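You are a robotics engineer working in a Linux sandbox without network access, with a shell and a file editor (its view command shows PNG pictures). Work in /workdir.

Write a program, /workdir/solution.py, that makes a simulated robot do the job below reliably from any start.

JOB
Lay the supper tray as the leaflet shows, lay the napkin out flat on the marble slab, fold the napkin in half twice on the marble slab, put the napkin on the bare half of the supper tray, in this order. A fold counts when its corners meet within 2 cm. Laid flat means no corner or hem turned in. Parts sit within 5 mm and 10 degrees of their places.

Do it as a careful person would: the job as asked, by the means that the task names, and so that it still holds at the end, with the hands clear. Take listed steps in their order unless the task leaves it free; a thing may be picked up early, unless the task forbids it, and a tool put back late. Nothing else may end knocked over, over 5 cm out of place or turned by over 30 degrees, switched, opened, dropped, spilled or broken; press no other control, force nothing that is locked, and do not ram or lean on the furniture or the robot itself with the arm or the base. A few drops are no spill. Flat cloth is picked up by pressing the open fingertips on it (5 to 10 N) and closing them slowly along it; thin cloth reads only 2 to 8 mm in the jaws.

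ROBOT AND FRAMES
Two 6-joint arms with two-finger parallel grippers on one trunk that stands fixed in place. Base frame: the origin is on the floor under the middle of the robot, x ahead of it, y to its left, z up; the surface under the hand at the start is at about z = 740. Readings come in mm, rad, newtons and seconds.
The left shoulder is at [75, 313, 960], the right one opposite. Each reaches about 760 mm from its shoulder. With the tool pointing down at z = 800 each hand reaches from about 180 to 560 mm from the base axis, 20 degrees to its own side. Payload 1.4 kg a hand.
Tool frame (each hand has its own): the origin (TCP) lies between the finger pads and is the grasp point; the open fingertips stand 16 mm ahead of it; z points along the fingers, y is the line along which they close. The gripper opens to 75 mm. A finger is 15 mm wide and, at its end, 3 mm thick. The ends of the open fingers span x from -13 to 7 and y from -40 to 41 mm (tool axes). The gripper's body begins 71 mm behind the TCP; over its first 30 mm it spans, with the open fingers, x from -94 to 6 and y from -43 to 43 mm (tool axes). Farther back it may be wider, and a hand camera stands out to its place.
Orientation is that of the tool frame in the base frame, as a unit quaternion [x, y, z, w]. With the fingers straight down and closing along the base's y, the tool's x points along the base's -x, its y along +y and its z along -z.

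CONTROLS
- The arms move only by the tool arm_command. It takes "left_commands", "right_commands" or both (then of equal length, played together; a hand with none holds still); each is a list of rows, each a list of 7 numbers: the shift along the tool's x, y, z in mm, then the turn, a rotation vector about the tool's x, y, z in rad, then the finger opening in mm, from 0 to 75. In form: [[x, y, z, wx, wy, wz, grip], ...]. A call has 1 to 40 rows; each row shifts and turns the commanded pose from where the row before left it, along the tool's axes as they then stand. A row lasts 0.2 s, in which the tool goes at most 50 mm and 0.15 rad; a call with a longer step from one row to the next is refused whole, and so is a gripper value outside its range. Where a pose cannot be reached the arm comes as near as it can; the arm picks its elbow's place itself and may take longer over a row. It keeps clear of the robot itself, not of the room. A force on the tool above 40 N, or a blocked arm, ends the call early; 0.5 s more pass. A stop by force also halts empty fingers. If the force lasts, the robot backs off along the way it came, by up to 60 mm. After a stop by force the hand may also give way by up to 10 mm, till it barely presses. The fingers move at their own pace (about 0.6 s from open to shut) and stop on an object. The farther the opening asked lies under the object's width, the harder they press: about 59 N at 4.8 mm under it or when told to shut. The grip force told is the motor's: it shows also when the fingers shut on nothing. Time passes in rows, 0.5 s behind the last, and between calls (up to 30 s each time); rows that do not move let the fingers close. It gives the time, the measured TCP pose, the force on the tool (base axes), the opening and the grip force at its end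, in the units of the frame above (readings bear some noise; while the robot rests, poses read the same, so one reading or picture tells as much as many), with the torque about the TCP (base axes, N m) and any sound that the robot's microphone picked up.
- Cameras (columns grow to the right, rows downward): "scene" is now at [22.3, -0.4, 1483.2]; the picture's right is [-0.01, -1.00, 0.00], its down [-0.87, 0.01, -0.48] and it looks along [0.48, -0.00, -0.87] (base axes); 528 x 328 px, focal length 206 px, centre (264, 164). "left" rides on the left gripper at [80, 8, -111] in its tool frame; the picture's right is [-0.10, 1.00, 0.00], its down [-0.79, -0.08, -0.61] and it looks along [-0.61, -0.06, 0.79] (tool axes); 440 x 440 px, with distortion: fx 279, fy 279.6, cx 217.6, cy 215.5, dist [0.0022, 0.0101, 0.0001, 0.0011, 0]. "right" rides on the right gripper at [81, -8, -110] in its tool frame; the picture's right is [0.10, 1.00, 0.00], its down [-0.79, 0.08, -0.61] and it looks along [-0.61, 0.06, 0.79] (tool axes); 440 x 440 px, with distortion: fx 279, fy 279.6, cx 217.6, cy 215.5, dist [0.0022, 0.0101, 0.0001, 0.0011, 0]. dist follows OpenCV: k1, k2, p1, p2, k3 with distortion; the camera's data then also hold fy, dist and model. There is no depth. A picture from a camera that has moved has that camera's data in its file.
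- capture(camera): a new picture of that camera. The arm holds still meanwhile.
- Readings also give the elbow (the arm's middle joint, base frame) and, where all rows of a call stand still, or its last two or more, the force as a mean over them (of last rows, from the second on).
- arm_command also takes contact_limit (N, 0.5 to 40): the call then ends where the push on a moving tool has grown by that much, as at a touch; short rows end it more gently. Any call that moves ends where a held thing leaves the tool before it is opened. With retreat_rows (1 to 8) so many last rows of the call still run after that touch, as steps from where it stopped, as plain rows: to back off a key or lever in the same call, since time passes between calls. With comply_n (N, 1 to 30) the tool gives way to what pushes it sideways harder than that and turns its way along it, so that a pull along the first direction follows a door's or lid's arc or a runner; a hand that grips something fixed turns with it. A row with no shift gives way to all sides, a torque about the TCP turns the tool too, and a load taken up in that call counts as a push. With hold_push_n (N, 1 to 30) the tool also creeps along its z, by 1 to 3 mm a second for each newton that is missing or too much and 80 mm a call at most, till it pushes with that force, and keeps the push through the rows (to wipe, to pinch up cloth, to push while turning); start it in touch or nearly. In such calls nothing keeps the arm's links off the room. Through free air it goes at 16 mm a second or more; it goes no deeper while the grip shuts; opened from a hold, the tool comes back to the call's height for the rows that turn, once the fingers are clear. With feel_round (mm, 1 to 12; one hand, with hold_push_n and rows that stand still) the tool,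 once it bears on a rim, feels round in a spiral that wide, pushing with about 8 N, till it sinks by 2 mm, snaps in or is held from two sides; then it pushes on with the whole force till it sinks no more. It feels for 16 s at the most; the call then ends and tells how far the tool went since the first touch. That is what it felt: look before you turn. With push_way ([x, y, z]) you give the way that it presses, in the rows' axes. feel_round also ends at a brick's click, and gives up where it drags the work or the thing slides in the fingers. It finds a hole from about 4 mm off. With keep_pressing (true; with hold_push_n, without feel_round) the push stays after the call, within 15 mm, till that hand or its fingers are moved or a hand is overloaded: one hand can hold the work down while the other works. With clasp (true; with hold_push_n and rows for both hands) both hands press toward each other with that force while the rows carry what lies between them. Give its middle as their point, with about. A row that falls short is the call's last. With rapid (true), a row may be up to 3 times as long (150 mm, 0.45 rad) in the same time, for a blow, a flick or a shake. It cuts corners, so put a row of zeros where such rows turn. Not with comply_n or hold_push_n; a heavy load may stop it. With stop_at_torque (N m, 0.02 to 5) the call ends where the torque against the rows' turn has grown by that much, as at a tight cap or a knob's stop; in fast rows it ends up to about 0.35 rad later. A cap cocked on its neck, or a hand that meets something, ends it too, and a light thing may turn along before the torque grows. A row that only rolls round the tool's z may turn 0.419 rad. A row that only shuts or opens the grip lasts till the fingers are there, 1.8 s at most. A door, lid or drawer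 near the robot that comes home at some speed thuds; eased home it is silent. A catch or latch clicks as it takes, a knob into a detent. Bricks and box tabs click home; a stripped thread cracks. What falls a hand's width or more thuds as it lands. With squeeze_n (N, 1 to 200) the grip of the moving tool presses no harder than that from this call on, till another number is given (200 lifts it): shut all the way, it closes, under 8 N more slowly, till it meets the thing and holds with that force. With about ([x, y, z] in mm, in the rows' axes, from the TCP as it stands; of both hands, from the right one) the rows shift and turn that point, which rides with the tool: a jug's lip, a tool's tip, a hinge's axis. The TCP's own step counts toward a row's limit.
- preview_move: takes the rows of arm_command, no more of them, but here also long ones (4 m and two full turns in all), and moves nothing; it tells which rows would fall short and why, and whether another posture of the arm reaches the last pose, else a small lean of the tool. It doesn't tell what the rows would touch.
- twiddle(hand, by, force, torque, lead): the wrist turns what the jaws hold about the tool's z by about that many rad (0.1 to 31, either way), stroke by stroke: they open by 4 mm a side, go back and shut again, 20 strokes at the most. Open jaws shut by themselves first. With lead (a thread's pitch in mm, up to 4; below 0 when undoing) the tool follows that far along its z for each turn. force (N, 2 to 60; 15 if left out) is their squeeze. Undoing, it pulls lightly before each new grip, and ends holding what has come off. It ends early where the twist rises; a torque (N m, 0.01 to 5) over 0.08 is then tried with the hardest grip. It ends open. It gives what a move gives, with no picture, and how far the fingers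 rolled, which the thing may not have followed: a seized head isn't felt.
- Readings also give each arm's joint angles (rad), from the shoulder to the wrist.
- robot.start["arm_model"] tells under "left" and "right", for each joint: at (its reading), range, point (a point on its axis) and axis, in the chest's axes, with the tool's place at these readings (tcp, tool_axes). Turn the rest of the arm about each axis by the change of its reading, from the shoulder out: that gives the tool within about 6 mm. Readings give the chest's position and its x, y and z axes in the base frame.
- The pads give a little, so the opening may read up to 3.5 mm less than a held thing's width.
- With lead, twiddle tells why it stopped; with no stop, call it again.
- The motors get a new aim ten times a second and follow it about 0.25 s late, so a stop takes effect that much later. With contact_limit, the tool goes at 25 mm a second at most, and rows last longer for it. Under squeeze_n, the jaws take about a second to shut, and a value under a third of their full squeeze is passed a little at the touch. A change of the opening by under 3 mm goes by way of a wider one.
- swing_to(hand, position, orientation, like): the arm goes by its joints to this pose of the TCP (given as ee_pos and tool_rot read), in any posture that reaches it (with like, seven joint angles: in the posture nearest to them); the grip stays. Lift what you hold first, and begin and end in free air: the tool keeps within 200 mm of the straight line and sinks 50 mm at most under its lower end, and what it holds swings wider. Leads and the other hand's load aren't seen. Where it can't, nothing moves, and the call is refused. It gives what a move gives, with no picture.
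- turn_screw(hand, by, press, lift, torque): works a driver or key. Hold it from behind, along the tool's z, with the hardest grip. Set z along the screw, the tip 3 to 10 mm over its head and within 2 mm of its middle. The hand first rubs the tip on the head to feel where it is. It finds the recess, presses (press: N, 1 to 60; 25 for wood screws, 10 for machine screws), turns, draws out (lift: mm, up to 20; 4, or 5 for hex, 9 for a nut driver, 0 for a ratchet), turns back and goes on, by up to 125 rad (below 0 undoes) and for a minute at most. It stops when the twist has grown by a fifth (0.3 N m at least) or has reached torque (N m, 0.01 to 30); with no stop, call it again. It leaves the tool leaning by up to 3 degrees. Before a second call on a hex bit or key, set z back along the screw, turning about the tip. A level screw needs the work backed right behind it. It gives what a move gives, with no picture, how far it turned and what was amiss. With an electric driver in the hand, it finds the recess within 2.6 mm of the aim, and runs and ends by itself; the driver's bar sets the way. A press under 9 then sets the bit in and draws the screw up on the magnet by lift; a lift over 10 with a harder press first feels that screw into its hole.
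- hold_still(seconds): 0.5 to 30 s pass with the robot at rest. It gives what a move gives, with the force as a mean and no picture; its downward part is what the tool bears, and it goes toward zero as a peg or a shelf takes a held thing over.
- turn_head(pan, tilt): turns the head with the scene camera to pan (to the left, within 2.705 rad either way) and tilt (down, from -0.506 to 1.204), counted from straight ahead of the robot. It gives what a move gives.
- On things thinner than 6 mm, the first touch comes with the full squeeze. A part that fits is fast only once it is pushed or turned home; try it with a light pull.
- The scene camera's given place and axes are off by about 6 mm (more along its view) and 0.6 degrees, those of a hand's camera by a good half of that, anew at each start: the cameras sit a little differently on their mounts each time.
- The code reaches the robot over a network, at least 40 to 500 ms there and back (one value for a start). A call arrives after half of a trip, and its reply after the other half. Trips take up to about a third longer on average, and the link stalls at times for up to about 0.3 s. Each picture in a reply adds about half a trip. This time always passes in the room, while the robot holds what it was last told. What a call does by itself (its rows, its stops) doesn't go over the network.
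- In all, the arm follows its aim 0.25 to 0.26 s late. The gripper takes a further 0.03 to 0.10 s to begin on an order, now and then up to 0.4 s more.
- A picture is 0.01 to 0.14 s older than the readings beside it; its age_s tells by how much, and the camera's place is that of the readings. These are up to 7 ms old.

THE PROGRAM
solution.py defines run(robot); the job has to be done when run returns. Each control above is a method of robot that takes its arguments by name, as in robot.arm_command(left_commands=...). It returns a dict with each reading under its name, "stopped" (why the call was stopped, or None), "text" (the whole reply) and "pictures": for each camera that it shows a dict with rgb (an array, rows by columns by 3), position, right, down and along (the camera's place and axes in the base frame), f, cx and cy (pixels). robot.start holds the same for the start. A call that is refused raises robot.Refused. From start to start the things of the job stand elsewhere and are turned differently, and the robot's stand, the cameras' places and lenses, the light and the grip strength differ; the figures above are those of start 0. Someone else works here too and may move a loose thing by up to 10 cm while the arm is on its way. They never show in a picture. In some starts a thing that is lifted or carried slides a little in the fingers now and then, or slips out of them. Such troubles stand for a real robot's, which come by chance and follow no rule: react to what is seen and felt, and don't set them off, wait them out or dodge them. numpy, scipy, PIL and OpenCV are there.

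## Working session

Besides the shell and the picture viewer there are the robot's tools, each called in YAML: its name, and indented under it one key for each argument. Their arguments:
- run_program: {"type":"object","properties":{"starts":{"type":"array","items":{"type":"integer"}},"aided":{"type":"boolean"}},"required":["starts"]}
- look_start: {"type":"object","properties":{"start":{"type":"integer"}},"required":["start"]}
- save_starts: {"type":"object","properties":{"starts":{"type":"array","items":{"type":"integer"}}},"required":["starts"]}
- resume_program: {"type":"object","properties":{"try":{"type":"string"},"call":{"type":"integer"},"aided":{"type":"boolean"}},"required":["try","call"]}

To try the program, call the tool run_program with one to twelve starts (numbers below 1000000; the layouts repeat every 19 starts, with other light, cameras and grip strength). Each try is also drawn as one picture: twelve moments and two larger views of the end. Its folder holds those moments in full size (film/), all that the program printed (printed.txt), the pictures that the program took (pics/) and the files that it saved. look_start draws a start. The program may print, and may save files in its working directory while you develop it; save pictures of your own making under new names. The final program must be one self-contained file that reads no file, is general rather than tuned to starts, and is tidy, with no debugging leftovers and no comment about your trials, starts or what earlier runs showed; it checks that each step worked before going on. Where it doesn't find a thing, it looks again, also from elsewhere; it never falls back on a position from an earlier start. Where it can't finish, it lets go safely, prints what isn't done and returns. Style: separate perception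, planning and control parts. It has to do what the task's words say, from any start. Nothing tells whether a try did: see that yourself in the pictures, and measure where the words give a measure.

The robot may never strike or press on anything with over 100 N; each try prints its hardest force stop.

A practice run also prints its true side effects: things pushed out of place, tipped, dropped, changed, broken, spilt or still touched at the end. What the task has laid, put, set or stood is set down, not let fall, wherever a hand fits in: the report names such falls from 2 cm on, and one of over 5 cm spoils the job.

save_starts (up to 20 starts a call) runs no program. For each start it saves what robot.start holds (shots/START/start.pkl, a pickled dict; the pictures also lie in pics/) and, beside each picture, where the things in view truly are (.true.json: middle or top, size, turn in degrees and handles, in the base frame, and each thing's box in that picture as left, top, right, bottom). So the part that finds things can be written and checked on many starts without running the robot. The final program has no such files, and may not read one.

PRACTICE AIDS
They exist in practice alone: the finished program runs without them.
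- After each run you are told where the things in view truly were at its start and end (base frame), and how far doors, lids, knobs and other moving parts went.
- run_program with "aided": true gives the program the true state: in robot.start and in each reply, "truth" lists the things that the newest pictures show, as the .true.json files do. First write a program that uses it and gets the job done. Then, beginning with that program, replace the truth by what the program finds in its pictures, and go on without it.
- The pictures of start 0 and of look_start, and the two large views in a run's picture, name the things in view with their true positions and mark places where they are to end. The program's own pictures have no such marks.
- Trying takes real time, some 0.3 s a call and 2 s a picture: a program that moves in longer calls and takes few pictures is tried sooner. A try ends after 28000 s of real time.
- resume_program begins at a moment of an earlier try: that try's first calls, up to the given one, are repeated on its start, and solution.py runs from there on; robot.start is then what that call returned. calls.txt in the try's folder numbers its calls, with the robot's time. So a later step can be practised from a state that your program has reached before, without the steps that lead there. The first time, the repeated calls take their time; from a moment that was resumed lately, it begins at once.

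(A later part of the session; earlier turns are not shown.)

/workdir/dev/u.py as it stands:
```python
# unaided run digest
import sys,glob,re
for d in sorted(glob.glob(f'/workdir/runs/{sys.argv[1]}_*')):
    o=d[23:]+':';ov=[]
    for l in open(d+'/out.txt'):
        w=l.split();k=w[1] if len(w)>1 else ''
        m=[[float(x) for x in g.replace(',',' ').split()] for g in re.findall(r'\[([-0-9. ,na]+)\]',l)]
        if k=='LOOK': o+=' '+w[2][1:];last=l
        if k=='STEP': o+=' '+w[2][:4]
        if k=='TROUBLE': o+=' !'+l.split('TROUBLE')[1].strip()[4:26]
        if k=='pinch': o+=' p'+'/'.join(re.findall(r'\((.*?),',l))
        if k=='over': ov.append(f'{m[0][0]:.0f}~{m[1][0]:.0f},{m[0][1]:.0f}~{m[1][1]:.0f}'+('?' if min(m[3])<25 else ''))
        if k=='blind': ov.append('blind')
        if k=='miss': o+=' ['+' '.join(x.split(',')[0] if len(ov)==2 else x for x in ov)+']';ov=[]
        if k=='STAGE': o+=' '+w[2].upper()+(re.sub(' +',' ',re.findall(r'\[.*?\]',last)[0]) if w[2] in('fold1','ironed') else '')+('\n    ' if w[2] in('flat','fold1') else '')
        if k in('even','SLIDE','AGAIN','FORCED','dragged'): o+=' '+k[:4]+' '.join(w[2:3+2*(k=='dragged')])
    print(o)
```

run_program:
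  starts: [827,828,829,830,831,832,833,834,835,838]

```text
start 827: the program ran to its end; ended at 849 s after 407 calls; force stops 0; side effects: none; picture: runs/059_start827/film.png
truly, at the start (base frame, mm): pudding cup middle [522.0, 490.0, 767.0], turned -138.0 degrees; cream bottle middle [343.0, 545.0, 790.0], turned 62.0 degrees; cinnamon shaker middle [371.0, 628.0, 769.0], turned -80.0 degrees; pudding spoon middle [264.0, 494.0, 765.0], turned -99.0 degrees; napkin middle [332.0, 213.0, 758.0], its own corners [[353.0, 291.0, 741.0], [363.0, 166.0, 741.0], [297.0, 111.0, 741.0], [219.0, 259.0, 741.0]], 32% lying open; marble slab top [365.0, 230.0, 740.0], turned -90.0 degrees; bare half of the supper tray top [286.0, -100.0, 748.0], turned -90.0 degrees; supper tray middle [350.0, -100.0, 752.0], turned -90.0 degrees; serving board middle [357.0, 476.0, 750.0], turned -99.0 degrees
truly, at the end (base frame, mm): pudding cup middle [921.0, 639.0, 767.0], turned 11.0 degrees; cream bottle middle [343.0, 545.0, 790.0], turned 62.0 degrees; cinnamon shaker middle [371.0, 628.0, 769.0], turned -80.0 degrees; pudding spoon middle [264.0, 494.0, 765.0], turned -99.0 degrees; napkin middle [332.0, 213.0, 758.0], its own corners [[353.0, 291.0, 741.0], [363.0, 166.0, 741.0], [297.0, 111.0, 741.0], [219.0, 259.0, 741.0]], 32% lying open; marble slab top [365.0, 230.0, 740.0], turned -90.0 degrees; bare half of the supper tray top [286.0, -100.0, 748.0], turned -90.0 degrees; daisy pitcher middle [425.0, -498.0, 800.0], turned -90.0 degrees; serving board middle [357.0, 476.0, 750.0], turned -99.0 degrees; coaster middle [275.0, -495.0, 743.0], turned -90.0 degrees; left lid clip middle [385.0, -610.0, 833.0], turned to 70.0 degrees (shut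 0.0, open 70.0); little crock middle [385.0, -720.0, 811.0], turned -90.0 degrees; little slow cooker middle [357.0, -720.0, 788.0], turned -90.0 degrees; supper tray middle [350.0, -100.0, 752.0], turned -90.0 degrees
truly, parts that move: left lid clip turns from 0 (shut) to 70 (open) degrees: 70 at the start, 70 to 70 on the way, 70 at the end; little cooker dial turns from 0 (shut) to 180 (open) degrees: 0 at the start, 0 to 0 on the way, 0 at the end
Not done: lay the tray, lay the napkin flat, fold it twice, put it on the tray, check the tray (the cup is not in its place: the cup is not in view)
real time 686 cpu 73 MB 469

start 828: the program ran to its end; ended at 1076 s after 462 calls; force stops 0; side effects: none; picture: runs/059_start828/film.png
truly, at the start (base frame, mm): pudding cup middle [420.0, 357.0, 767.0], turned 3.0 degrees; cream bottle middle [449.0, 534.0, 790.0], turned -136.0 degrees; cinnamon shaker middle [380.0, 345.0, 755.0], turned -173.0 degrees; pudding spoon middle [290.0, 473.0, 765.0], turned -90.0 degrees; napkin middle [382.0, 163.0, 758.0], its own corners [[403.0, 241.0, 741.0], [413.0, 116.0, 741.0], [347.0, 61.0, 741.0], [270.0, 209.0, 741.0]], 32% lying open; marble slab top [415.0, 180.0, 740.0], turned -90.0 degrees; bare half of the supper tray top [336.0, -150.0, 748.0], turned -90.0 degrees; serving board middle [385.0, 470.0, 750.0], turned -90.0 degrees; supper tray middle [400.0, -150.0, 752.0], turned -90.0 degrees
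truly, at the end (base frame, mm): pudding cup middle [523.0, -83.0, 775.0], turned -42.0 degrees; cream bottle middle [528.0, -157.0, 788.0], turned 127.0 degrees; cinnamon shaker middle [527.0, -222.0, 777.0], turned -12.0 degrees; pudding spoon middle [464.0, -140.0, 762.0], turned -90.0 degrees; napkin middle [343.0, -151.0, 752.0], its own corners [[395.0, -75.0, 749.0], [394.0, -74.0, 749.0], [411.0, -74.0, 749.0], [405.0, -78.0, 751.0]], 25% lying open; bare half of the supper tray top [336.0, -150.0, 748.0], turned -90.0 degrees; serving board middle [385.0, 470.0, 750.0], turned -90.0 degrees; coaster middle [325.0, -545.0, 743.0], turned -90.0 degrees; daisy pitcher middle [475.0, -548.0, 800.0], turned -90.0 degrees; left lid clip middle [435.0, -659.0, 833.0], turned to 70.0 degrees (shut 0.0, open 70.0); supper tray middle [400.0, -150.0, 752.0], turned -90.0 degrees; little cooker dial middle [333.0, -770.0, 777.0], turned to 0.0 degrees (shut 0.0, open 180.0); little crock middle [435.0, -770.0, 811.0], turned -90.0 degrees; little slow cooker middle [407.0, -770.0, 788.0], turned -90.0 degrees
truly, parts that move: left lid clip turns from 0 (shut) to 70 (open) degrees: 70 at the start, 70 to 70 on the way, 70 at the end; little cooker dial turns from 0 (shut) to 180 (open) degrees: 0 at the start, 0 to 0 on the way, 0 at the end
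real time 1362 cpu 113 MB 496

start 829: the program ran to its end; ended at 1065 s after 501 calls; force stops 0; side effects: none; picture: runs/059_start829/film.png
truly, at the start (base frame, mm): pudding cup middle [424.0, 444.0, 777.0], turned -162.0 degrees; cream bottle middle [355.0, 519.0, 790.0], turned 118.0 degrees; cinnamon shaker middle [338.0, 358.0, 755.0], turned -164.0 degrees; pudding spoon middle [220.0, 461.0, 765.0], turned -75.0 degrees; napkin middle [332.0, 213.0, 758.0], its own corners [[353.0, 291.0, 741.0], [363.0, 166.0, 741.0], [297.0, 111.0, 741.0], [220.0, 259.0, 741.0]], 32% lying open; marble slab top [365.0, 230.0, 740.0], turned -90.0 degrees; bare half of the supper tray top [286.0, -100.0, 748.0], turned -90.0 degrees; supper tray middle [350.0, -100.0, 752.0], turned -90.0 degrees; serving board middle [313.0, 482.0, 750.0], turned -75.0 degrees; supper tray leaflet middle [711.0, 167.0, 873.0], turned -101.0 degrees
truly, at the end (base frame, mm): pudding cup middle [472.0, -33.0, 775.0], turned 146.0 degrees; cream bottle middle [477.0, -109.0, 788.0], turned 28.0 degrees; cinnamon shaker middle [476.0, -172.0, 777.0], turned -153.0 degrees; pudding spoon middle [414.0, -93.0, 762.0], turned -90.0 degrees; napkin middle [264.0, -98.0, 754.0], its own corners [[322.0, -20.0, 749.0], [232.0, -34.0, 753.0], [298.0, -23.0, 751.0], [320.0, -30.0, 759.0]], 24% lying open; marble slab top [365.0, 230.0, 740.0], turned -90.0 degrees; bare half of the supper tray top [286.0, -100.0, 748.0], turned -90.0 degrees; daisy pitcher middle [425.0, -498.0, 800.0], turned -90.0 degrees; serving board middle [313.0, 482.0, 750.0], turned -75.0 degrees; coaster middle [275.0, -495.0, 743.0], turned -90.0 degrees; left lid clip middle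 [385.0, -610.0, 833.0], turned to 70.0 degrees (shut 0.0, open 70.0); little crock middle [385.0, -720.0, 811.0], turned -90.0 degrees; little cooker dial middle [283.0, -720.0, 777.0], turned to 0.0 degrees (shut 0.0, open 180.0); supper tray middle [350.0, -100.0, 752.0], turned -90.0 degrees; little slow cooker middle [357.0, -720.0, 788.0], turned -90.0 degrees
truly, parts that move: left lid clip turns from 0 (shut) to 70 (open) degrees: 70 at the start, 70 to 70 on the way, 70 at the end; little cooker dial turns from 0 (shut) to 180 (open) degrees: 0 at the start, 0 to 0 on the way, 0 at the end
real time 1461 cpu 115 MB 502

start 830: the program ran to its end; ended at 1063 s after 479 calls; force stops 0; side effects: none; picture: runs/059_start830/film.png
truly, at the start (base frame, mm): pudding cup middle [396.0, 541.0, 777.0], turned 153.0 degrees; cream bottle middle [331.0, 447.0, 790.0], turned 68.0 degrees; pudding spoon middle [244.0, 503.0, 765.0], turned -87.0 degrees; napkin middle [332.0, 213.0, 758.0], its own corners [[353.0, 291.0, 741.0], [363.0, 166.0, 741.0], [297.0, 111.0, 741.0], [219.0, 259.0, 741.0]], 32% lying open; marble slab top [365.0, 230.0, 740.0], turned -90.0 degrees; bare half of the supper tray top [286.0, -100.0, 748.0], turned -90.0 degrees; supper tray middle [350.0, -100.0, 752.0], turned -90.0 degrees; serving board middle [339.0, 504.0, 750.0], turned -87.0 degrees; supper tray leaflet middle [689.0, 282.0, 873.0], turned -96.0 degrees
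truly, at the end (base frame, mm): pudding cup middle [472.0, -34.0, 775.0], turned 85.0 degrees; cream bottle middle [478.0, -108.0, 788.0], turned -15.0 degrees; cinnamon shaker middle [478.0, -173.0, 777.0], turned 172.0 degrees; pudding spoon middle [414.0, -92.0, 762.0], turned -90.0 degrees; napkin middle [290.0, -84.0, 752.0], its own corners [[342.0, 1.0, 749.0], [337.0, 6.0, 749.0], [335.0, 2.0, 758.0], [338.0, -7.0, 757.0]], 26% lying open; marble slab top [365.0, 230.0, 740.0], turned -90.0 degrees; bare half of the supper tray top [286.0, -100.0, 748.0], turned -90.0 degrees; daisy pitcher middle [425.0, -498.0, 800.0], turned -90.0 degrees; serving board middle [339.0, 504.0, 750.0], turned -87.0 degrees; coaster middle [275.0, -495.0, 743.0], turned -90.0 degrees; left lid clip middle [385.0, -610.0, 833.0], turned to 70.0 degrees (shut 0.0, open 70.0); little crock middle [385.0, -720.0, 811.0], turned -90.0 degrees; little slow cooker middle [357.0, -720.0, 788.0], turned -90.0 degrees; supper tray middle [350.0, -100.0, 752.0], turned -90.0 degrees
truly, parts that move: left lid clip turns from 0 (shut) to 70 (open) degrees: 70 at the start, 70 to 70 on the way, 70 at the end; little cooker dial turns from 0 (shut) to 180 (open) degrees: 0 at the start, 0 to 0 on the way, 0 at the end
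real time 1376 cpu 109 MB 491

start 831: the program ran to its end; ended at 1130 s after 481 calls; force stops 0; side effects: none; picture: runs/059_start831/film.png
truly, at the start (base frame, mm): pudding cup middle [367.0, 590.0, 777.0], turned -175.0 degrees; cream bottle middle [495.0, 648.0, 759.0], turned 96.0 degrees; cinnamon shaker middle [503.0, 511.0, 769.0], turned -60.0 degrees; pudding spoon middle [217.0, 576.0, 765.0], turned -83.0 degrees; napkin middle [332.0, 263.0, 758.0], its own corners [[353.0, 341.0, 741.0], [363.0, 216.0, 741.0], [297.0, 161.0, 741.0], [220.0, 309.0, 741.0]], 32% lying open; marble slab top [365.0, 280.0, 740.0], turned -90.0 degrees; bare half of the supper tray top [286.0, -50.0, 748.0], turned -90.0 degrees; supper tray middle [350.0, -50.0, 752.0], turned -90.0 degrees; serving board middle [311.0, 584.0, 750.0], turned -83.0 degrees
truly, at the end (base frame, mm): pudding cup middle [471.0, 15.0, 775.0], turned 103.0 degrees; cream bottle middle [476.0, -58.0, 788.0], turned 147.0 degrees; cinnamon shaker middle [477.0, -122.0, 777.0], turned -163.0 degrees; pudding spoon middle [415.0, -44.0, 762.0], turned -91.0 degrees; napkin middle [283.0, -51.0, 751.0], its own corners [[342.0, 29.0, 749.0], [339.0, 32.0, 749.0], [337.0, 31.0, 751.0], [335.0, 26.0, 757.0]], 25% lying open; marble slab top [365.0, 280.0, 740.0], turned -90.0 degrees; bare half of the supper tray top [286.0, -50.0, 748.0], turned -90.0 degrees; daisy pitcher middle [425.0, -448.0, 800.0], turned -90.0 degrees; left lid clip middle [385.0, -560.0, 833.0], turned to 70.0 degrees (shut 0.0, open 70.0); coaster middle [275.0, -445.0, 743.0], turned -90.0 degrees; serving board middle [311.0, 584.0, 750.0], turned -83.0 degrees; little crock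 middle [385.0, -670.0, 811.0], turned -90.0 degrees; little cooker dial middle [283.0, -670.0, 777.0], turned to 0.0 degrees (shut 0.0, open 180.0); little slow cooker middle [357.0, -670.0, 788.0], turned -90.0 degrees; supper tray middle [350.0, -50.0, 752.0], turned -90.0 degrees
truly, parts that move: left lid clip turns from 0 (shut) to 70 (open) degrees: 70 at the start, 70 to 70 on the way, 70 at the end; little cooker dial turns from 0 (shut) to 180 (open) degrees: 0 at the start, 0 to 0 on the way, 0 at the end; right lid clip turns from 0 (shut) to 70 (open) degrees: 70 at the start, 70 to 70 on the way, 70 at the end
real time 1481 cpu 106 MB 501

start 832: the program ran to its end; ended at 1978 s after 1184 calls; force stops 0; side effects: none; picture: runs/059_start832/film.png
truly, at the start (base frame, mm): pudding cup middle [411.0, 411.0, 773.0], turned -178.0 degrees; cream bottle middle [351.0, 653.0, 759.0], turned -8.0 degrees; cinnamon shaker middle [379.0, 508.0, 779.0], turned 56.0 degrees; pudding spoon middle [249.0, 541.0, 765.0], turned -99.0 degrees; napkin middle [332.0, 213.0, 758.0], its own corners [[353.0, 291.0, 741.0], [363.0, 166.0, 741.0], [297.0, 111.0, 741.0], [219.0, 259.0, 741.0]], 32% lying open; marble slab top [365.0, 230.0, 740.0], turned -90.0 degrees; bare half of the supper tray top [286.0, -100.0, 748.0], turned -90.0 degrees; supper tray middle [350.0, -100.0, 752.0], turned -90.0 degrees; serving board middle [342.0, 522.0, 750.0], turned -99.0 degrees
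truly, at the end (base frame, mm): pudding cup middle [520.0, -13.0, 775.0], turned -12.0 degrees; cream bottle middle [379.0, -45.0, 788.0], turned -34.0 degrees; cinnamon shaker middle [379.0, 508.0, 779.0], turned 56.0 degrees; pudding spoon middle [249.0, 541.0, 765.0], turned -99.0 degrees; napkin middle [333.0, 210.0, 758.0], its own corners [[362.0, 283.0, 741.0], [362.0, 166.0, 741.0], [297.0, 111.0, 741.0], [219.0, 259.0, 741.0]], 32% lying open; bare half of the supper tray top [333.0, -80.0, 748.0], turned -90.0 degrees; daisy pitcher middle [425.0, -498.0, 800.0], turned -90.0 degrees; serving board middle [342.0, 523.0, 750.0], turned -99.0 degrees; coaster middle [275.0, -495.0, 743.0], turned -90.0 degrees; left lid clip middle [385.0, -610.0, 833.0], turned to 70.0 degrees (shut 0.0, open 70.0); little crock middle [385.0, -720.0, 811.0], turned -90.0 degrees; little slow cooker middle [357.0, -720.0, 788.0], turned -90.0 degrees; supper tray middle [397.0, -79.0, 752.0], turned -90.0 degrees
truly, parts that move: left lid clip turns from 0 (shut) to 70 (open) degrees: 70 at the start, 70 to 70 on the way, 70 at the end; little cooker dial turns from 0 (shut) to 180 (open) degrees: 0 at the start, 0 to 0 on the way, 0 at the end
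Not done: lay the tray, lay the napkin flat, fold it twice, put it on the tray, check the tray (the bottle is not in its place: the bottle doesn't go into its holder)
real time 1951 cpu 123 MB 416

start 833: the program ran to its end; ended at 1323 s after 567 calls; force stops 0; side effects: none; picture: runs/059_start833/film.png
truly, at the start (base frame, mm): pudding cup middle [194.0, 518.0, 767.0], turned 136.0 degrees; cream bottle middle [409.0, 434.0, 790.0], turned 99.0 degrees; cinnamon shaker middle [399.0, 339.0, 769.0], turned -159.0 degrees; pudding spoon middle [267.0, 491.0, 765.0], turned -84.0 degrees; napkin middle [382.0, 163.0, 758.0], its own corners [[403.0, 241.0, 741.0], [413.0, 116.0, 741.0], [347.0, 61.0, 741.0], [270.0, 209.0, 741.0]], 32% lying open; marble slab top [415.0, 180.0, 740.0], turned -90.0 degrees; bare half of the supper tray top [336.0, -150.0, 748.0], turned -90.0 degrees; serving board middle [362.0, 498.0, 750.0], turned -84.0 degrees; supper tray middle [400.0, -150.0, 752.0], turned -90.0 degrees
truly, at the end (base frame, mm): pudding cup middle [523.0, -84.0, 775.0], turned 136.0 degrees; cream bottle middle [527.0, -158.0, 788.0], turned 8.0 degrees; cinnamon shaker middle [527.0, -223.0, 777.0], turned 51.0 degrees; pudding spoon middle [464.0, -143.0, 762.0], turned -90.0 degrees; napkin middle [345.0, -158.0, 751.0], its own corners [[418.0, -99.0, 749.0], [418.0, -94.0, 749.0], [422.0, -95.0, 750.0], [419.0, -98.0, 751.0]], 26% lying open; marble slab top [415.0, 180.0, 740.0], turned -90.0 degrees; bare half of the supper tray top [336.0, -150.0, 748.0], turned -90.0 degrees; serving board middle [362.0, 498.0, 750.0], turned -84.0 degrees; coaster middle [325.0, -545.0, 743.0], turned -90.0 degrees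; daisy pitcher middle [475.0, -548.0, 800.0], turned -90.0 degrees; left lid clip middle [435.0, -659.0, 833.0], turned to 70.0 degrees (shut 0.0, open 70.0); supper tray middle [400.0, -150.0, 752.0], turned -90.0 degrees; little cooker dial middle [333.0, -770.0, 777.0], turned to 0.0 degrees (shut 0.0, open 180.0); little crock middle [435.0, -770.0, 811.0], turned -90.0 degrees; little slow cooker middle [407.0, -770.0, 788.0], turned -90.0 degrees
truly, parts that move: left lid clip turns from 0 (shut) to 70 (open) degrees: 70 at the start, 70 to 70 on the way, 70 at the end; little cooker dial turns from 0 (shut) to 180 (open) degrees: 0 at the start, 0 to 0 on the way, 0 at the end
real time 1592 cpu 131 MB 578

start 834: the program ran to its end; ended at 1136 s after 495 calls; force stops 0; side effects: none; picture: runs/059_start834/film.png
truly, at the start (base frame, mm): pudding cup middle [427.0, 599.0, 767.0], turned -156.0 degrees; cream bottle middle [532.0, 470.0, 790.0], turned 18.0 degrees; cinnamon shaker middle [311.0, 361.0, 769.0], turned -157.0 degrees; pudding spoon middle [311.0, 491.0, 765.0], turned -91.0 degrees; napkin middle [382.0, 163.0, 758.0], its own corners [[403.0, 241.0, 741.0], [413.0, 116.0, 741.0], [347.0, 61.0, 741.0], [270.0, 209.0, 741.0]], 32% lying open; marble slab top [415.0, 180.0, 740.0], turned -90.0 degrees; bare half of the supper tray top [336.0, -150.0, 748.0], turned -90.0 degrees; supper tray middle [400.0, -150.0, 752.0], turned -90.0 degrees; serving board middle [406.0, 486.0, 750.0], turned -91.0 degrees
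truly, at the end (base frame, mm): pudding cup middle [523.0, -84.0, 775.0], turned 130.0 degrees; cream bottle middle [527.0, -158.0, 788.0], turned -72.0 degrees; cinnamon shaker middle [526.0, -223.0, 777.0], turned 55.0 degrees; pudding spoon middle [463.0, -140.0, 762.0], turned -90.0 degrees; napkin middle [339.0, -139.0, 751.0], its own corners [[390.0, -56.0, 750.0], [395.0, -56.0, 750.0], [393.0, -55.0, 751.0], [394.0, -61.0, 756.0]], 25% lying open; marble slab top [415.0, 180.0, 740.0], turned -90.0 degrees; bare half of the supper tray top [336.0, -150.0, 748.0], turned -90.0 degrees; serving board middle [406.0, 486.0, 750.0], turned -91.0 degrees; coaster middle [325.0, -545.0, 743.0], turned -90.0 degrees; daisy pitcher middle [475.0, -548.0, 800.0], turned -90.0 degrees; left lid clip middle [435.0, -660.0, 833.0], turned to 70.0 degrees (shut 0.0, open 70.0); supper tray middle [400.0, -150.0, 752.0], turned -90.0 degrees; little crock middle [435.0, -770.0, 811.0], turned -90.0 degrees; little slow cooker middle [407.0, -770.0, 788.0], turned -90.0 degrees
truly, parts that move: left lid clip turns from 0 (shut) to 70 (open) degrees: 70 at the start, 70 to 70 on the way, 70 at the end; little cooker dial turns from 0 (shut) to 180 (open) degrees: 0 at the start, 0 to 0 on the way, 0 at the end
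real time 1459 cpu 116 MB 494

start 835: the program ran to its end; ended at 1232 s after 492 calls; force stops 0; side effects: none; picture: runs/059_start835/film.png
truly, at the start (base frame, mm): pudding cup middle [270.0, 391.0, 767.0], turned -120.0 degrees; cream bottle middle [377.0, 408.0, 780.0], turned -12.0 degrees; cinnamon shaker middle [397.0, 623.0, 779.0], turned -169.0 degrees; pudding spoon middle [274.0, 551.0, 765.0], turned -80.0 degrees; napkin middle [332.0, 213.0, 758.0], its own corners [[353.0, 291.0, 741.0], [363.0, 166.0, 741.0], [297.0, 111.0, 741.0], [219.0, 259.0, 741.0]], 32% lying open; marble slab top [365.0, 230.0, 740.0], turned -90.0 degrees; bare half of the supper tray top [286.0, -100.0, 748.0], turned -90.0 degrees; serving board middle [368.0, 565.0, 750.0], turned -80.0 degrees; supper tray middle [350.0, -100.0, 752.0], turned -90.0 degrees
truly, at the end (base frame, mm): pudding cup middle [472.0, -34.0, 775.0], turned 135.0 degrees; cream bottle middle [476.0, -108.0, 788.0], turned -86.0 degrees; cinnamon shaker middle [478.0, -173.0, 777.0], turned -4.0 degrees; pudding spoon middle [415.0, -93.0, 762.0], turned -91.0 degrees; napkin middle [284.0, -101.0, 752.0], its own corners [[344.0, -28.0, 749.0], [318.0, -24.0, 749.0], [347.0, -16.0, 753.0], [343.0, -23.0, 765.0]], 27% lying open; marble slab top [365.0, 230.0, 740.0], turned -90.0 degrees; bare half of the supper tray top [286.0, -100.0, 748.0], turned -90.0 degrees; daisy pitcher middle [425.0, -498.0, 800.0], turned -90.0 degrees; coaster middle [275.0, -495.0, 743.0], turned -90.0 degrees; left lid clip middle [385.0, -610.0, 833.0], turned to 70.0 degrees (shut 0.0, open 70.0); serving board middle [368.0, 565.0, 750.0], turned -80.0 degrees; little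 crock middle [385.0, -720.0, 811.0], turned -90.0 degrees; little slow cooker middle [357.0, -720.0, 788.0], turned -90.0 degrees; supper tray middle [350.0, -100.0, 752.0], turned -90.0 degrees
truly, parts that move: left lid clip turns from 0 (shut) to 70 (open) degrees: 70 at the start, 70 to 70 on the way, 70 at the end; little cooker dial turns from 0 (shut) to 180 (open) degrees: 0 at the start, 0 to 0 on the way, 0 at the end
real time 1632 cpu 109 MB 491

start 838: the program ran to its end; ended at 1493 s after 598 calls; force stops 0; side effects: none; picture: runs/059_start838/film.png
truly, at the start (base frame, mm): pudding cup middle [500.0, 589.0, 767.0], turned 71.0 degrees; cream bottle middle [296.0, 707.0, 790.0], turned -2.0 degrees; cinnamon shaker middle [398.0, 712.0, 769.0], turned -132.0 degrees; pudding spoon middle [220.0, 666.0, 765.0], turned -108.0 degrees; napkin middle [332.0, 313.0, 758.0], its own corners [[353.0, 391.0, 741.0], [363.0, 266.0, 741.0], [297.0, 211.0, 741.0], [220.0, 359.0, 741.0]], 32% lying open; bare half of the supper tray top [286.0, 0.0, 748.0], turned -90.0 degrees; supper tray middle [350.0, 0.0, 752.0], turned -90.0 degrees; serving board middle [309.0, 633.0, 750.0], turned -108.0 degrees
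truly, at the end (base frame, mm): pudding cup middle [473.0, 65.0, 775.0], turned 91.0 degrees; cream bottle middle [478.0, -9.0, 788.0], turned -99.0 degrees; cinnamon shaker middle [476.0, -72.0, 777.0], turned 101.0 degrees; pudding spoon middle [414.0, 7.0, 765.0], turned -90.0 degrees; napkin middle [279.0, 16.0, 752.0], its own corners [[326.0, 91.0, 749.0], [323.0, 98.0, 749.0], [346.0, 101.0, 749.0], [320.0, 92.0, 775.0]], 28% lying open; marble slab top [365.0, 330.0, 740.0], turned -90.0 degrees; bare half of the supper tray top [286.0, 0.0, 748.0], turned -90.0 degrees; left lid clip middle [385.0, -510.0, 833.0], turned to 70.0 degrees (shut 0.0, open 70.0); daisy pitcher middle [425.0, -398.0, 800.0], turned -90.0 degrees; coaster middle [275.0, -395.0, 743.0], turned -90.0 degrees; serving board middle [309.0, 633.0, 750.0], turned -108.0 degrees; little crock middle [385.0, -620.0, 811.0], turned -90.0 degrees; little cooker dial middle [283.0, -620.0, 777.0], turned to 0.0 degrees (shut 0.0, open 180.0); little slow cooker middle [357.0, -620.0, 788.0], turned -90.0 degrees
truly, parts that move: left lid clip turns from 0 (shut) to 70 (open) degrees: 70 at the start, 70 to 70 on the way, 70 at the end; little cooker dial turns from 0 (shut) to 180 (open) degrees: 0 at the start, 0 to 0 on the way, 0 at the end; right lid clip turns from 0 (shut) to 70 (open) degrees: 70 at the start, 70 to 70 on the way, 70 at the end
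real time 1943 cpu 167 MB 509
```

```bash
cd /workdir && python3 dev/u.py 059 2>&1 | cut -c1-260 | head -150
```

```text
827: !nd was stopped [None,  !cup is not in view [No !cup is not in view [No !cup is not in view [No !cup is not in view [No !cup is not in view [No !cup is not in view [No !cup is not in view [No !cup is not in view [No
828: .31 draw p2.3 .44 spre p2.0/1.6 .85 spre p2.0/1.6 .97 FLAT
     p1.6/2.0 drag58 [-66. 2. [-2~-2 13~14] FORC drag58 [-71. 8. [0~3 12~12] .49 FOLD1[134 290 146 297]
     p2.7 drag9 [ -1. [8~10,-1~-1] [3~5,-9~-11] .25 FOLD2 .25 IRONED[147 143 149 148] .25 p2.0 .27 TRAY
829: .31 draw p2.7 .38 spre p2.0/2.0 .93 spre p1.6/2.0 .88 turn .96 FLAT
     SLID[21. .99 p1.6/1.6 drag51 [-55. 17. [19~24 35~27] drag51 [-58. 23. [14~15 34~27] drag51 [-59. 29. [14~15 27~20] drag51 [-61. 31. [6~7 22~19] .46 FOLD1[131 283 137 297]
     p2.3 drag9 [-1. -5. [2~2,-7~2] .23 FOLD2 .24 IRONED[141 139 139 147] .23 p2.0 .24 TRAY
830: .31 draw p2.9 .44 spre !fingers closed on noth .45 spre !fingers closed on noth .47 cent SLID[-25. .51 spre p2.2/1.8 .85 spre p1.9/1.8 .97 iron .97 FLAT
     p1.8/1.4 drag54 [-30. 0. [nan~nan 15~15] FORC drag54 [-35. 0. [nan~nan 12~14] .49 FOLD1[144 286 139 297]
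     p3.8 drag9 [ 2. [-1~-7,-10~-5] [-2~-8,-9~-5] .25 FOLD2 .25 IRONED[148 148 138 141] .25 p1.9 .26 TRAY
831: .31 draw p2.7 .43 spre p2.0/2.0 .84 spre p2.0/1.6 .97 FLAT
     SLID[21.7 .96 p1.6/1.6 drag68 [-70. -9. [-5~0 -6~2] [28~17 6~7] drag68 [-75. -8. [-2~5 3~7] [1~10 9~8] .47 FOLD1[142 268 143 295]
     p3.1 drag9 [-1. -2. [-7~-10,-14~-10] [-2~-7,-6~-4] .25 FOLD2 .25 IRONED[146 145 144 142] .25 p2.7 .26 TRAY
832: !nd was stopped [None,  !cup doesn't go into it !cup doesn't go into it !bottle doesn't go into !bottle doesn't go into !bottle doesn't go into !bottle doesn't go into !bottle doesn't go into !bottle doesn't go into !bottle doesn't go into
833: !shaker has been moved  !shaker is not in view  !spoon can't be taken w .31 draw p3.2 .45 spre p1.9/1.6 .92 spre p1.9/1.0 .96 iron .97 FLAT
     SLID[28.6 .96 p1.6/1.6 drag61 [-64. -5. [-4~0 4~0] [-0~8 7~3] .49 FOLD1[138 290 146 298]
     p3.5 drag9 [-2. -9. [-4~-14,-8~-3] [1~-5,-11~-5] [1~-7,-7~-2] .25 FOLD2 .25 IRONED[148 143 142 143] .25 p2.6 .26 TRAY
834: .31 draw !nd was stopped ['stopp .34 draw p2.4 .42 spre !fingers closed on noth .43 spre p1.8/1.6 .83 spre p1.8/1.8 .96 FLAT
     SLID[40.1 .97 !fingers closed on noth .96 SLID[23. .98 p1.6/1.2 drag58 [-74. 15. [-3~2 -7~-5] [0~5 3~9] [3~2 10~2] .48 FOLD1[139 288 141 298]
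     p2.8 drag9 [-1. -8. [-1~0,-7~-4] .25 FOLD2 .25 IRONED[144 146 143 141] .25 p1.6 .26 TRAY
835: .31 draw p2.1 .47 spre p6.2/1.4 .89 spre p1.8/1.6 .95 iron .96 FLAT
     SLID[18.4 .96 p1.6/1.8 drag67 [-78. -16. [3~-2 17~20] FORC drag67 [-84. -14. [0~-5 15~15] .48 FOLD1[140 290 138 294]
     p2.3/2.1 .5 FOLD1[143 291 147 289]
     p2.8 drag9 [ 1. [-8~-19,-4~-5] [1~-2,7~7] [1~-3,-8~-7] .25 FOLD2 .26 IRONED[153 146 153 148] .27 p2.3 .27 TRAY
838: .3 draw p2.5 .45 spre p1.8/1.8 .87 spre p1.8/1.5 .97 iron .97 iron .97 spre !fingers closed on noth .95 iron .97 iron .97 spre !fingers closed on noth .97 iron .97 FLAT
     p1.8/2.0 drag73 [-75. 1. [-6~-7 18~23] FORC drag73 [-77. 5. [-5~-3 19~26] [-2~-2 20~22] [6~7 26~29] .49 FOLD1[142 279 141 298]
     p9.8 !cloth is wedged betwee .49 p9.8 !cloth is wedged betwee .49 p2.8 drag9 [ -1. [3~-2,14~8] [1~-3,-3~-7] .26 FOLD2 .27 IRONED[146 140 164 156] even16 .27 EVEN .27 p2.0 .28 TRAY
```

```bash
cd /workdir && cat dev/p8_items.py dev/p9z_job.py
```

```text
# ======================================================================================
# The job: the tray
# ======================================================================================

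class TrayWork:
    """Puts the items in their places on the tray."""

    SURE = 0.25     # an outline that fits this well is the thing

    def __init__(self, hands, table, views):
        self.hands, self.table, self.items = hands, table, make_items()
        self.tray, self.held = Tray(table.tray, self.items), None
        self.bounds = [130, table.tray.middle[1] - 250], [table.slab.middle[0] + 300, table.wall.middle[1] - 190]
        for item in self.items:
            pose, quality = item.search(views, *self.bounds)
            item.pose = pose if quality > 0.8 * self.SURE else None
        self.napkin = Napkin(views, table.slab.middle, self.tray).box()
        self.note_solids()

    def others(self, item=None):
        return [other.solid() for other in self.items if other is not item and other.pose]

    def note_solids(self, but=None):
        self.hands.solids = [*self.others(but), *self.tray.solids(), *self.table.solids()]
        if self.napkin and all(self.napkin.distance(solid.middle) > 5 for solid in self.others()):
            self.hands.solids.append(self.napkin)

    def level(self, point):
        """The height of what bears things at that point."""
        decks = [(self.table.board, 10.0), (self.tray.box(), TRAY_FLOOR)]
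        return TABLE_Z + sum(height for box, height in decks if box.distance(at_height(point, TABLE_Z + 5)) < 0)

    def resting_places(self, item, origin):
        """Flat, free spots on which the item can be set down for a new grip."""
        slab, board = self.table.slab, self.table.board
        spots = [self.tray.point([-45, 20, 0]), board.middle + board.axes @ [40, 0, 0], origin,
                 *(slab.middle + [[-80, 130, 0], [60, 135, 0], [130, 0, 0], [60, -150, 0]]), self.tray.point([-80, 60, 0])]
        spots = [at_height(spot, self.level(spot)) for spot in spots]
        around = [solid for solid in (self.napkin, self.table.leaflet, *self.others(item), *self.tray.solids()[:6]) if solid]
        rim = (item.ends[1] if item.stands else 60) * way(np.arange(8) * np.pi / 4)
        return [spot for spot in spots if clearance(spot[None] + 20 * UP, norm(rim[0]), around) > 10
                and all(self.level(point) == spot[2] for point in spot + rim)]

    def find_tray(self):
        hands = self.hands
        for _ in range(2):
            views = hands.look_closely(self.tray.point([105, 0, 16]), [])
            if self.tray.refit(views, self.others()):
                self.note_solids()
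                return views
            middle = self.tray.pose[0]
            views = hands.look_over(middle - 230, middle + 230)
            box, quality = find_plate(views, "tray", [170, 115, 11], middle - 130, middle + 130, TABLE_Z + 11, range(-30, 31, 5))
            self.tray = Tray(box, self.items) if quality > 0.15 else self.tray
        raise Trouble("the tray's rings are not in view")

    def find(self, item):
        """Looks closely where the item was; failing that around there, and then everywhere."""
        screens, was = self.others(item), item.pose[0] if item.pose else self.table.board.middle
        for reach in (0, 170, 2000):
            if reach:
                low, high = np.maximum(was[:2] - reach, self.bounds[0]), np.minimum(was[:2] + reach, self.bounds[1])
                pose, quality = item.search(self.hands.look_over(low, high), low, high, screens)
                item.pose = pose if quality > 0.6 * self.SURE else None
            for _ in range(2 if item.pose else 0):
                self.note_solids()
                views = self.hands.look_closely(item.solid().middle, screens)
                pose, quality = item.search(views, item.pose[0] - 130, item.pose[0] + 130, screens)
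                P("found", item.name, round(quality, 2), pose and ie(item, pose))  #D
                if quality < self.SURE:
                    break
                moved, levels = norm(pose[0] - item.pose[0]), self.level(pose[0]) + np.array([0] if item.stands else [0, 10])
                item.pose = item.settled(pose, views, levels, screens)
                if moved < 50:
                    return views
        raise Trouble(f"the {item.name} is not in view")

    def is_seated(self, item, views):
        if norm(item.pose[0] - self.tray.seat(item)[0]) > 25:
            return False
        for view in views:      # each picture is tied to the tray, so that the arm's play drops out
            known = self.tray.pose
            self.tray.refit([view], self.others())
            if view is not views[0]:
                view.shift(known[0] + known[1] @ item.seat - self.tray.point(item.seat))
                self.tray.pose = known
        seat = self.tray.seat(item)
        item.pose = item.settled(item.pose, views, [seat[0][2] - item.resting(seat, 0)[0][2]], self.others(item))
        miss = item.pose[0] - seat[0]
        P("seated?", item.name, se(item, seat), item.pose[1][:, 2] * 57)  #D
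        return norm(miss[:2]) < (4.5 if item.stands else 3.6) and miss[2] < 3.5 and item.pose[1][:, 2] @ seat[1][:, 2] > np.cos(0.08)

    def take(self, arm, item, opening, stops):
        hands = self.hands
        hands.travel(arm, stops[0], opening)
        pose, quality = item.fit_at_rest(item.pose, [arm.look()], self.others(item), 0.1)
        P("hover", round(quality, 2), ie(item, pose))  #D
        if quality < 0.5 * self.SURE or norm(pose[0] - item.pose[0]) > 16 or pose[1][:, 2] @ item.pose[1][:, 2] < 0.97:
            raise Trouble(f"the {item.name} has been moved")
        place, axes = arm.model.pose(stops[-1])
        hands.move_straight(arm, (place + at_height(pose[0] - item.pose[0], 0), axes), 9)
        arm.settle(1.5, 3)
        arm.set_grip(np.r_[np.arange(opening - 4, 2 * item.radius - 4, -4), 0, 0])
        P("shut", arm.opening, arm.miss())  #D
        if not self.holds(arm, item):
            raise Trouble(f"the fingers missed the {item.name}")
        self.held = between_fingers(compose(inverse(arm.pose()), pose))
        self.note_solids(but=item)
        arm.load = Balls(self.held[0] + np.outer(np.linspace(*item.ends, 6), self.held[1][:, 2]), max(item.radius, 12))
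        arm.weight = item.weight
        hands.move_straight(arm, arm.model.pose(stops[0]), 10)
        self.see_held(arm, item)

    @staticmethod
    def holds(arm, item):
        return arm.holds() and -6 < arm.opening - 2 * item.radius < 4

    def see_held(self, arm, item, with_tray=False):
        """Renews the item's pose, for it may have slid, and gives that pose in the tool's axes."""
        if not self.holds(arm, item):
            raise Trouble(f"the {item.name} slipped")
        view = arm.look()
        item.pose, slid = item.fit_in_hand(self.held, view, self.others(item))
        held = compose(inverse(view.tool), item.pose)
        self.held = held if slid else self.held
        if with_tray and not self.tray.refit([view], self.others()) and arm.tips()[2] > TABLE_Z + HOVER:
            raise Trouble("the tray has been moved")
        P("seat" if with_tray else "held", "SLID" * slid, se(item, self.tray.seat(item)) + f" q {self.tray.quality:.2f}" if with_tray else ie(item, item.pose), held[0], held[1][0, 2] * 57.3 // 1)  #D
        return held

    def bring(self, arm, held, target, height, step):
        """Moves the held item to that height above the target, and rights it as far as the arm can."""
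        for share in (1, 0.5, 0):
            axes = turn(share * np.cross(arm.axes() @ held[1][:, 2], target[1][:, 2])) @ arm.axes()
            q, good = arm.model.solve(target[0] + np.outer([height, -3], UP) - axes @ held[0], axes, 0)
            if good.all() and arm_clearance(arm.model, q, arm.opening, self.hands.solids).min() > -2:
                break
        self.hands.move_straight(arm, arm.model.pose(q[0]), step)

    def set_down(self, arm, item, target):
        self.hands.travel(arm, plan_setting_down(arm.model, item, self.held, target, self.hands.solids)[0], step=28)
        self.bring(arm, self.see_held(arm, item), target, 14, 7)
        self.bring(arm, self.see_held(arm, item), target, -2, 3)
        item.pose = compose(arm.pose(), self.held)

    def seat(self, arm, item):
        """Lowers the item into its holder by sight; where it lands on the rim, it is lifted and tried again."""
        hands, tray = self.hands, self.tray
        hands.travel(arm, plan_setting_down(arm.model, item, self.held, tray.seat(item), hands.solids)[0], step=28)
        held = self.see_held(arm, item, with_tray=True)
        self.bring(arm, held, tray.seat(item), 28, 7)
        held, drift, low_end = self.see_held(arm, item, with_tray=True), 0, item.ends[0] * item.stands
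        doubt = way(heading(arm.axes()[:, 0])) if item.stands else 0.4 * arm.axes()[:, 1]
        for aside in (0, 0, 2, -2, 4, -4, 6, -6):
            self.bring(arm, held, tray.seat(item), 13, 4)
            held = self.see_held(arm, item, with_tray=True)
            foot, goal = held[0] + low_end * held[1][:, 2], tray.seat(item)[0] + aside * doubt
            arm.steer(foot, goal - drift)
            hands.shift([arm], (tray.seat(item)[0][2] - 2 - compose(arm.pose(), held)[0][2]) * UP, 3)
            held = self.see_held(arm, item, with_tray=True)
            P("down", se(item, tray.seat(item)))  #D
            miss = item.pose[0] - tray.seat(item)[0]
            if miss[2] < 4 and norm(miss[:2]) < 9:
                return
            drift = np.clip(drift + 0.5 * (item.pose[0] + low_end * item.pose[1][:, 2] - goal), -2, 2)
            hands.shift([arm], 16 * UP, 4)
        raise Trouble(f"the {item.name} doesn't go into its holder")

    def put_aside(self, arm, item, origin):
        """Sets a held item down wherever that can be done."""
        if arm.tips()[2] < TABLE_Z + HOVER:
            self.hands.shift([arm], 50 * UP, 8)
        for spot in sorted(self.resting_places(item, origin[0]), key=lambda spot: norm(spot - arm.tips())):
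            for axes in (compose(arm.pose(), self.held)[1], origin[1]):
                with suppress(Trouble):
                    return self.set_down(arm, item, item.resting((spot, axes), spot[2]))
        self.set_down(arm, item, origin)

    def release(self, arm):
        arm.load, arm.weight, self.held = None, 0.0, None
        arm.set_grip(np.minimum(arm.opening + np.array([4, 8, 12, 12]), 75))
        self.note_solids()
        if arm.tips()[2] < TABLE_Z + HOVER:
            closing = arm.axes()[:, 1]
            self.hands.shift([arm], HOVER * unit(UP - closing[2] * closing), 10)

    def move(self, item):
        """Takes the item to its seat, or to a place from which it can be taken there."""
        hands, origin, goal = self.hands, item.pose, self.tray.seat(item)
        self.note_solids(but=item)
        number, opening, stops, target = plan_transfer([arm.model for arm in hands.both], item, goal,
                                                       self.resting_places(item, origin[0]), hands.solids)
        arm = hands.both[number]
        P("PLAN", item.name, arm.side, opening, target is goal, target[0], target[1][:, 2], arm.model.pose(stops[-1])[1][2])  #D
        self.note_solids()
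        hands.park(hands.other(arm))
        try:
            self.take(arm, item, opening, stops)
            if target is goal:
                self.seat(arm, item)
            else:
                self.set_down(arm, item, target)
        except Trouble:
            if self.held and self.holds(arm, item):
                self.put_aside(arm, item, origin)
            elif self.held:
                item.pose = item.resting(compose(arm.pose(), self.held), TABLE_Z)
            raise
        finally:
            self.release(arm)

    def lay(self, item):
        reason = "it doesn't stay there"
        for _ in range(9):
            try:
                if self.is_seated(item, self.find(item)):
                    return
                self.move(item)
            except Trouble as trouble:
                P("TROUBLE", trouble, [a.stopped for a in self.hands.both])  #D
                reason = trouble
                self.find_tray()
        raise Trouble(f"the {item.name} is not in its place: {reason}")

    def lay_all(self):
        self.find_tray()
        for item in self.items:
            self.lay(item)
        self.napkin = None
        self.note_solids()

    def check_all(self):
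        """Looks at the laid tray again, and lays anew what has left its place."""
        views = self.find_tray()
        for item in self.items:
            item.pose = self.tray.seat(item)
        self.note_solids()
        fits = [item.fit_at_rest(item.pose, views, self.others(item), 0.1) for item in self.items]
        P('CHECK', [(round(quality, 2), round(norm(pose[0] - item.pose[0]), 1)) for item, (pose, quality) in zip(self.items, fits)])  #D
        for item, (pose, quality) in zip(self.items, fits):
            if quality < 0.5 * self.SURE or norm(pose[0] - item.pose[0]) > 7:
                self.lay(item)


# ======================================================================================
# The job as a whole
# ======================================================================================

# The first pictures: the hand's bearing, reach, height, roll, tilt and opening.
SURVEY = {"right": [(45, 300, 985, 0, 0, 75), (30, 400, 930, 60, 0, 75), (60, 380, 985, -20, 15, 0), (75, 380, 960, -70, 0, 75),
                    (55, 330, 930, 20, -8, 0), (15, 280, 985, 40, 0, 75), (0, 260, 985, 0, 0, 75)],
          "left": [(70, 250, 985, 0, 0, 0), (52, 370, 985, -10, 12, 0), (40, 390, 950, -75, 0, 75), (30, 250, 985, 0, 0, 0),
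                   (15, 380, 985, 0, 15, 0), (-5, 400, 930, 70, 0, 75), (-25, 250, 985, 0, 0, 0), (-45, 400, 950, 50, 0, 75),
                   (-25, 340, 890, 0, -15, 75), (10, 330, 990, -60, 0, 75)]}


def survey(hands):
    """Looks over the table with both hands and calibrates the arms by these pictures."""
    calibration, views = Calibration([arm.model for arm in hands.both]), []
    hands.travel(hands.left, hands.polar(hands.left, *SURVEY["left"][0][:5]), 0)
    for arm in (hands.right, hands.left):
        own = []
        for *pose, opening in SURVEY[arm.side]:
            hands.travel(arm, hands.polar(arm, *pose), opening)
            own.append(arm.look())
            calibration.add(own[-1])
        calibration.tips[arm.side] = find_fingertips([view for view in own if view.opening > 70])
        arm.model.white = find_white(own)
        views += own
    calibration.solve()
    table = Table(views)
    calibration.decks = [table.board, Box(table.tray.middle - 7 * UP, [160, 105, 4], table.tray.axes)]
    calibration.solve((2, 1.2, 0.8, 0.6, 0.6, 0.6))
    DEV.note('models', **{a.side: dict(errors=a.model.errors) for a in hands.both})  #D
    return Table(views), views


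def run(robot):
    hands, reason = Hands(robot), "the napkin's corners don't seem to meet"
    undone = ["lay the tray", "lay the napkin flat", "fold it twice", "put it on the tray", "check the tray"]
    try:
        table, views = survey(hands)
        tray_work = TrayWork(hands, table, views)
        tray_work.lay_all()
        undone.remove("lay the tray")
        napkin_work = NapkinWork(hands, table, tray_work.tray)
        napkin_work.lay_flat()
        undone.remove("lay the napkin flat")
        if napkin_work.fold_twice():
            undone.remove("fold it twice")
        tray_work.check_all()
        napkin_work.put_on(tray_work.tray)
        undone.remove("put it on the tray")
        tray_work.check_all()
        undone.remove("check the tray")
    except (Trouble, robot.Refused) as trouble:
        reason = trouble
    finally:
        hands.withdraw()
    if undone:
        print(f"Not done: {', '.join(undone)} ({reason})")
    finish(hands, tray_work)  #D
```

```bash
cd /workdir && head -30 runs/059_start827/out.txt | cut -c1-230; echo ------; head -70 runs/059_start832/out.txt | cut -c1-200
```

```text
47 found cup 0.57 
47 PLAN cup left 75.0 True [471.6 -32.  772.9] [ 0. -0.  1.] [-0.3 -0.  -1. ]
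49 hover 0.55 
54 shut 55.1 [-0.3  1.5  0.3]
56 TROUBLE a hand was stopped [None, None]
67 found cup 0.03 
95 found cup 0.17 
95 TROUBLE the cup is not in view [None, None]
105 found cup 0.15 
113 found cup 0.16 
137 found cup 0.18 
137 TROUBLE the cup is not in view [None, None]
147 found cup 0.18 
157 found cup 0.17 
181 found cup 0.17 
181 TROUBLE the cup is not in view [None, None]
191 found cup 0.17 
199 found cup 0.17 
223 found cup 0.17 
223 TROUBLE the cup is not in view [None, None]
233 found cup 0.18 
245 found cup 0.15 
269 found cup 0.16 
269 TROUBLE the cup is not in view [None, None]
279 found cup 0.15 
287 found cup 0.16 
311 found cup 0.16 
311 TROUBLE the cup is not in view [None, None]
321 found cup 0.15 
333 found cup 0.17 
------
47 found cup 0.57 
47 PLAN cup left 75.0 True [471.8 -33.4 772.7] [ 0. -0.  1.] [ 0.   0.1 -1. ]
49 hover 0.52 
52 shut 55.0 [0.8 0.6 0.8]
54 TROUBLE a hand was stopped [None, None]
65 found cup 0.35 
69 found cup 0.3 
69 PLAN cup left 75.0 False [302.8 -79.4 775.5] [0. 0. 1.] [ 0.6 -0.  -0.8]
71 hover 0.2 
76 shut 55.2 [1.6 1.8 1. ]
78 held   [7.1 0.1 8.9] -46.0
81 held   [7.6 0.2 9.6] -46.0
83 held   [ 7.8 -0.   9.4] -46.0
91 found cup 0.64 
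91 PLAN cup right 75.0 False [267.8 -39.5 775.5] [0. 0. 1.] [ 0.5 -0.  -0.9]
93 hover 0.56 
98 shut 54.7 [ 8.2 -0.2  0.3]
100 held   [12.4  0.2 14.5] -50.0
103 held SLID  [12.9  0.1 14.4] -45.0
105 held   [13.   0.1 14.5] -45.0
112 found cup 0.6 
112 PLAN cup right 75.0 True [470.1 -34.2 773. ] [ 0. -0.  1.] [-0.1 -0.  -1. ]
114 hover 0.59 
119 shut 55.0 [ 5.3 -1.4 -3.8]
121 held SLID  [ 2.8 -0.2 26.4] -41.0
123 seat   q 0.50 [ 2.2 -0.4 26.9] -41.0
125 seat   q 0.52 [ 2.4  0.2 26.8] -41.0
127 seat   q 0.53 [ 2.5 -0.3 26.7] -41.0
134 seat   q 0.51 [ 2.3 -0.  26.9] -41.0
134 down 
137 seat   q 0.51 [ 2.4 -0.2 26.8] -41.0
144 seat   q 0.51 [ 2.4  0.3 26.8] -41.0
144 down 
147 seat   q 0.52 [ 2.4 -0.1 26.9] -41.0
154 seat   q 0.51 [ 2.7  0.2 26.5] -41.0
154 down 
157 seat   q 0.51 [ 2.7 -0.  26.5] -41.0
164 seat   q 0.50 [ 2.5  0.  26.7] -41.0
164 down 
167 seat   q 0.53 [ 2.4  0.  26.7] -41.0
174 seat   q 0.50 [ 2.7  0.1 26.6] -41.0
174 down 
177 seat   q 0.51 [ 2.5  0.  26.7] -41.0
184 seat   q 0.52 [ 2.1 -0.2 27. ] -41.0
184 down 
187 seat   q 0.52 [ 2.1 -0.1 27. ] -41.0
194 seat   q 0.51 [ 2.4  0.1 26.8] -41.0
194 down 
197 seat   q 0.51 [ 2.3 -0.  26.8] -41.0
204 seat   q 0.50 [ 2.2 -0.2 26.9] -41.0
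204 down 
208 held   [ 2.3 -0.  27. ] -41.0
210 held   [ 2.2 -0.1 27. ] -41.0
213 TROUBLE the cup doesn't go into its holder [None, None]
222 found cup 0.6 
222 PLAN cup left 75.0 False [347.6 -54.6 775.5] [0. 0. 1.] [ 0.5  0.1 -0.9]
224 hover 0.57 
229 shut 55.0 [-0.7  1.4  0.1]
231 held   [ 9.5  0.  12.9] -50.0
233 held   [ 9.5 -0.  12.7] -50.0
235 held   [ 9.4 -0.1 12.9] -50.0
243 found cup 0.57 
243 PLAN cup right 75.0 True [514.4  -7.6 772.9] [ 0. -0.  1.] [-0.4 -0.  -0.9]
245 hover 0.55 
250 shut 54.7 [8.9 1.  0.2]
252 held   [10.  -0.1  8.3] -23.0
254 seat   q 0.54 [10.2  0.1  8.3] -23.0
256 seat   q 0.50 [10.2 -0.   8.2] -23.0
258 seat   q 0.48 [10.2  0.1  8.2] -23.0
265 seat   q 0.52 [10.   0.3  8.3] -23.0
```

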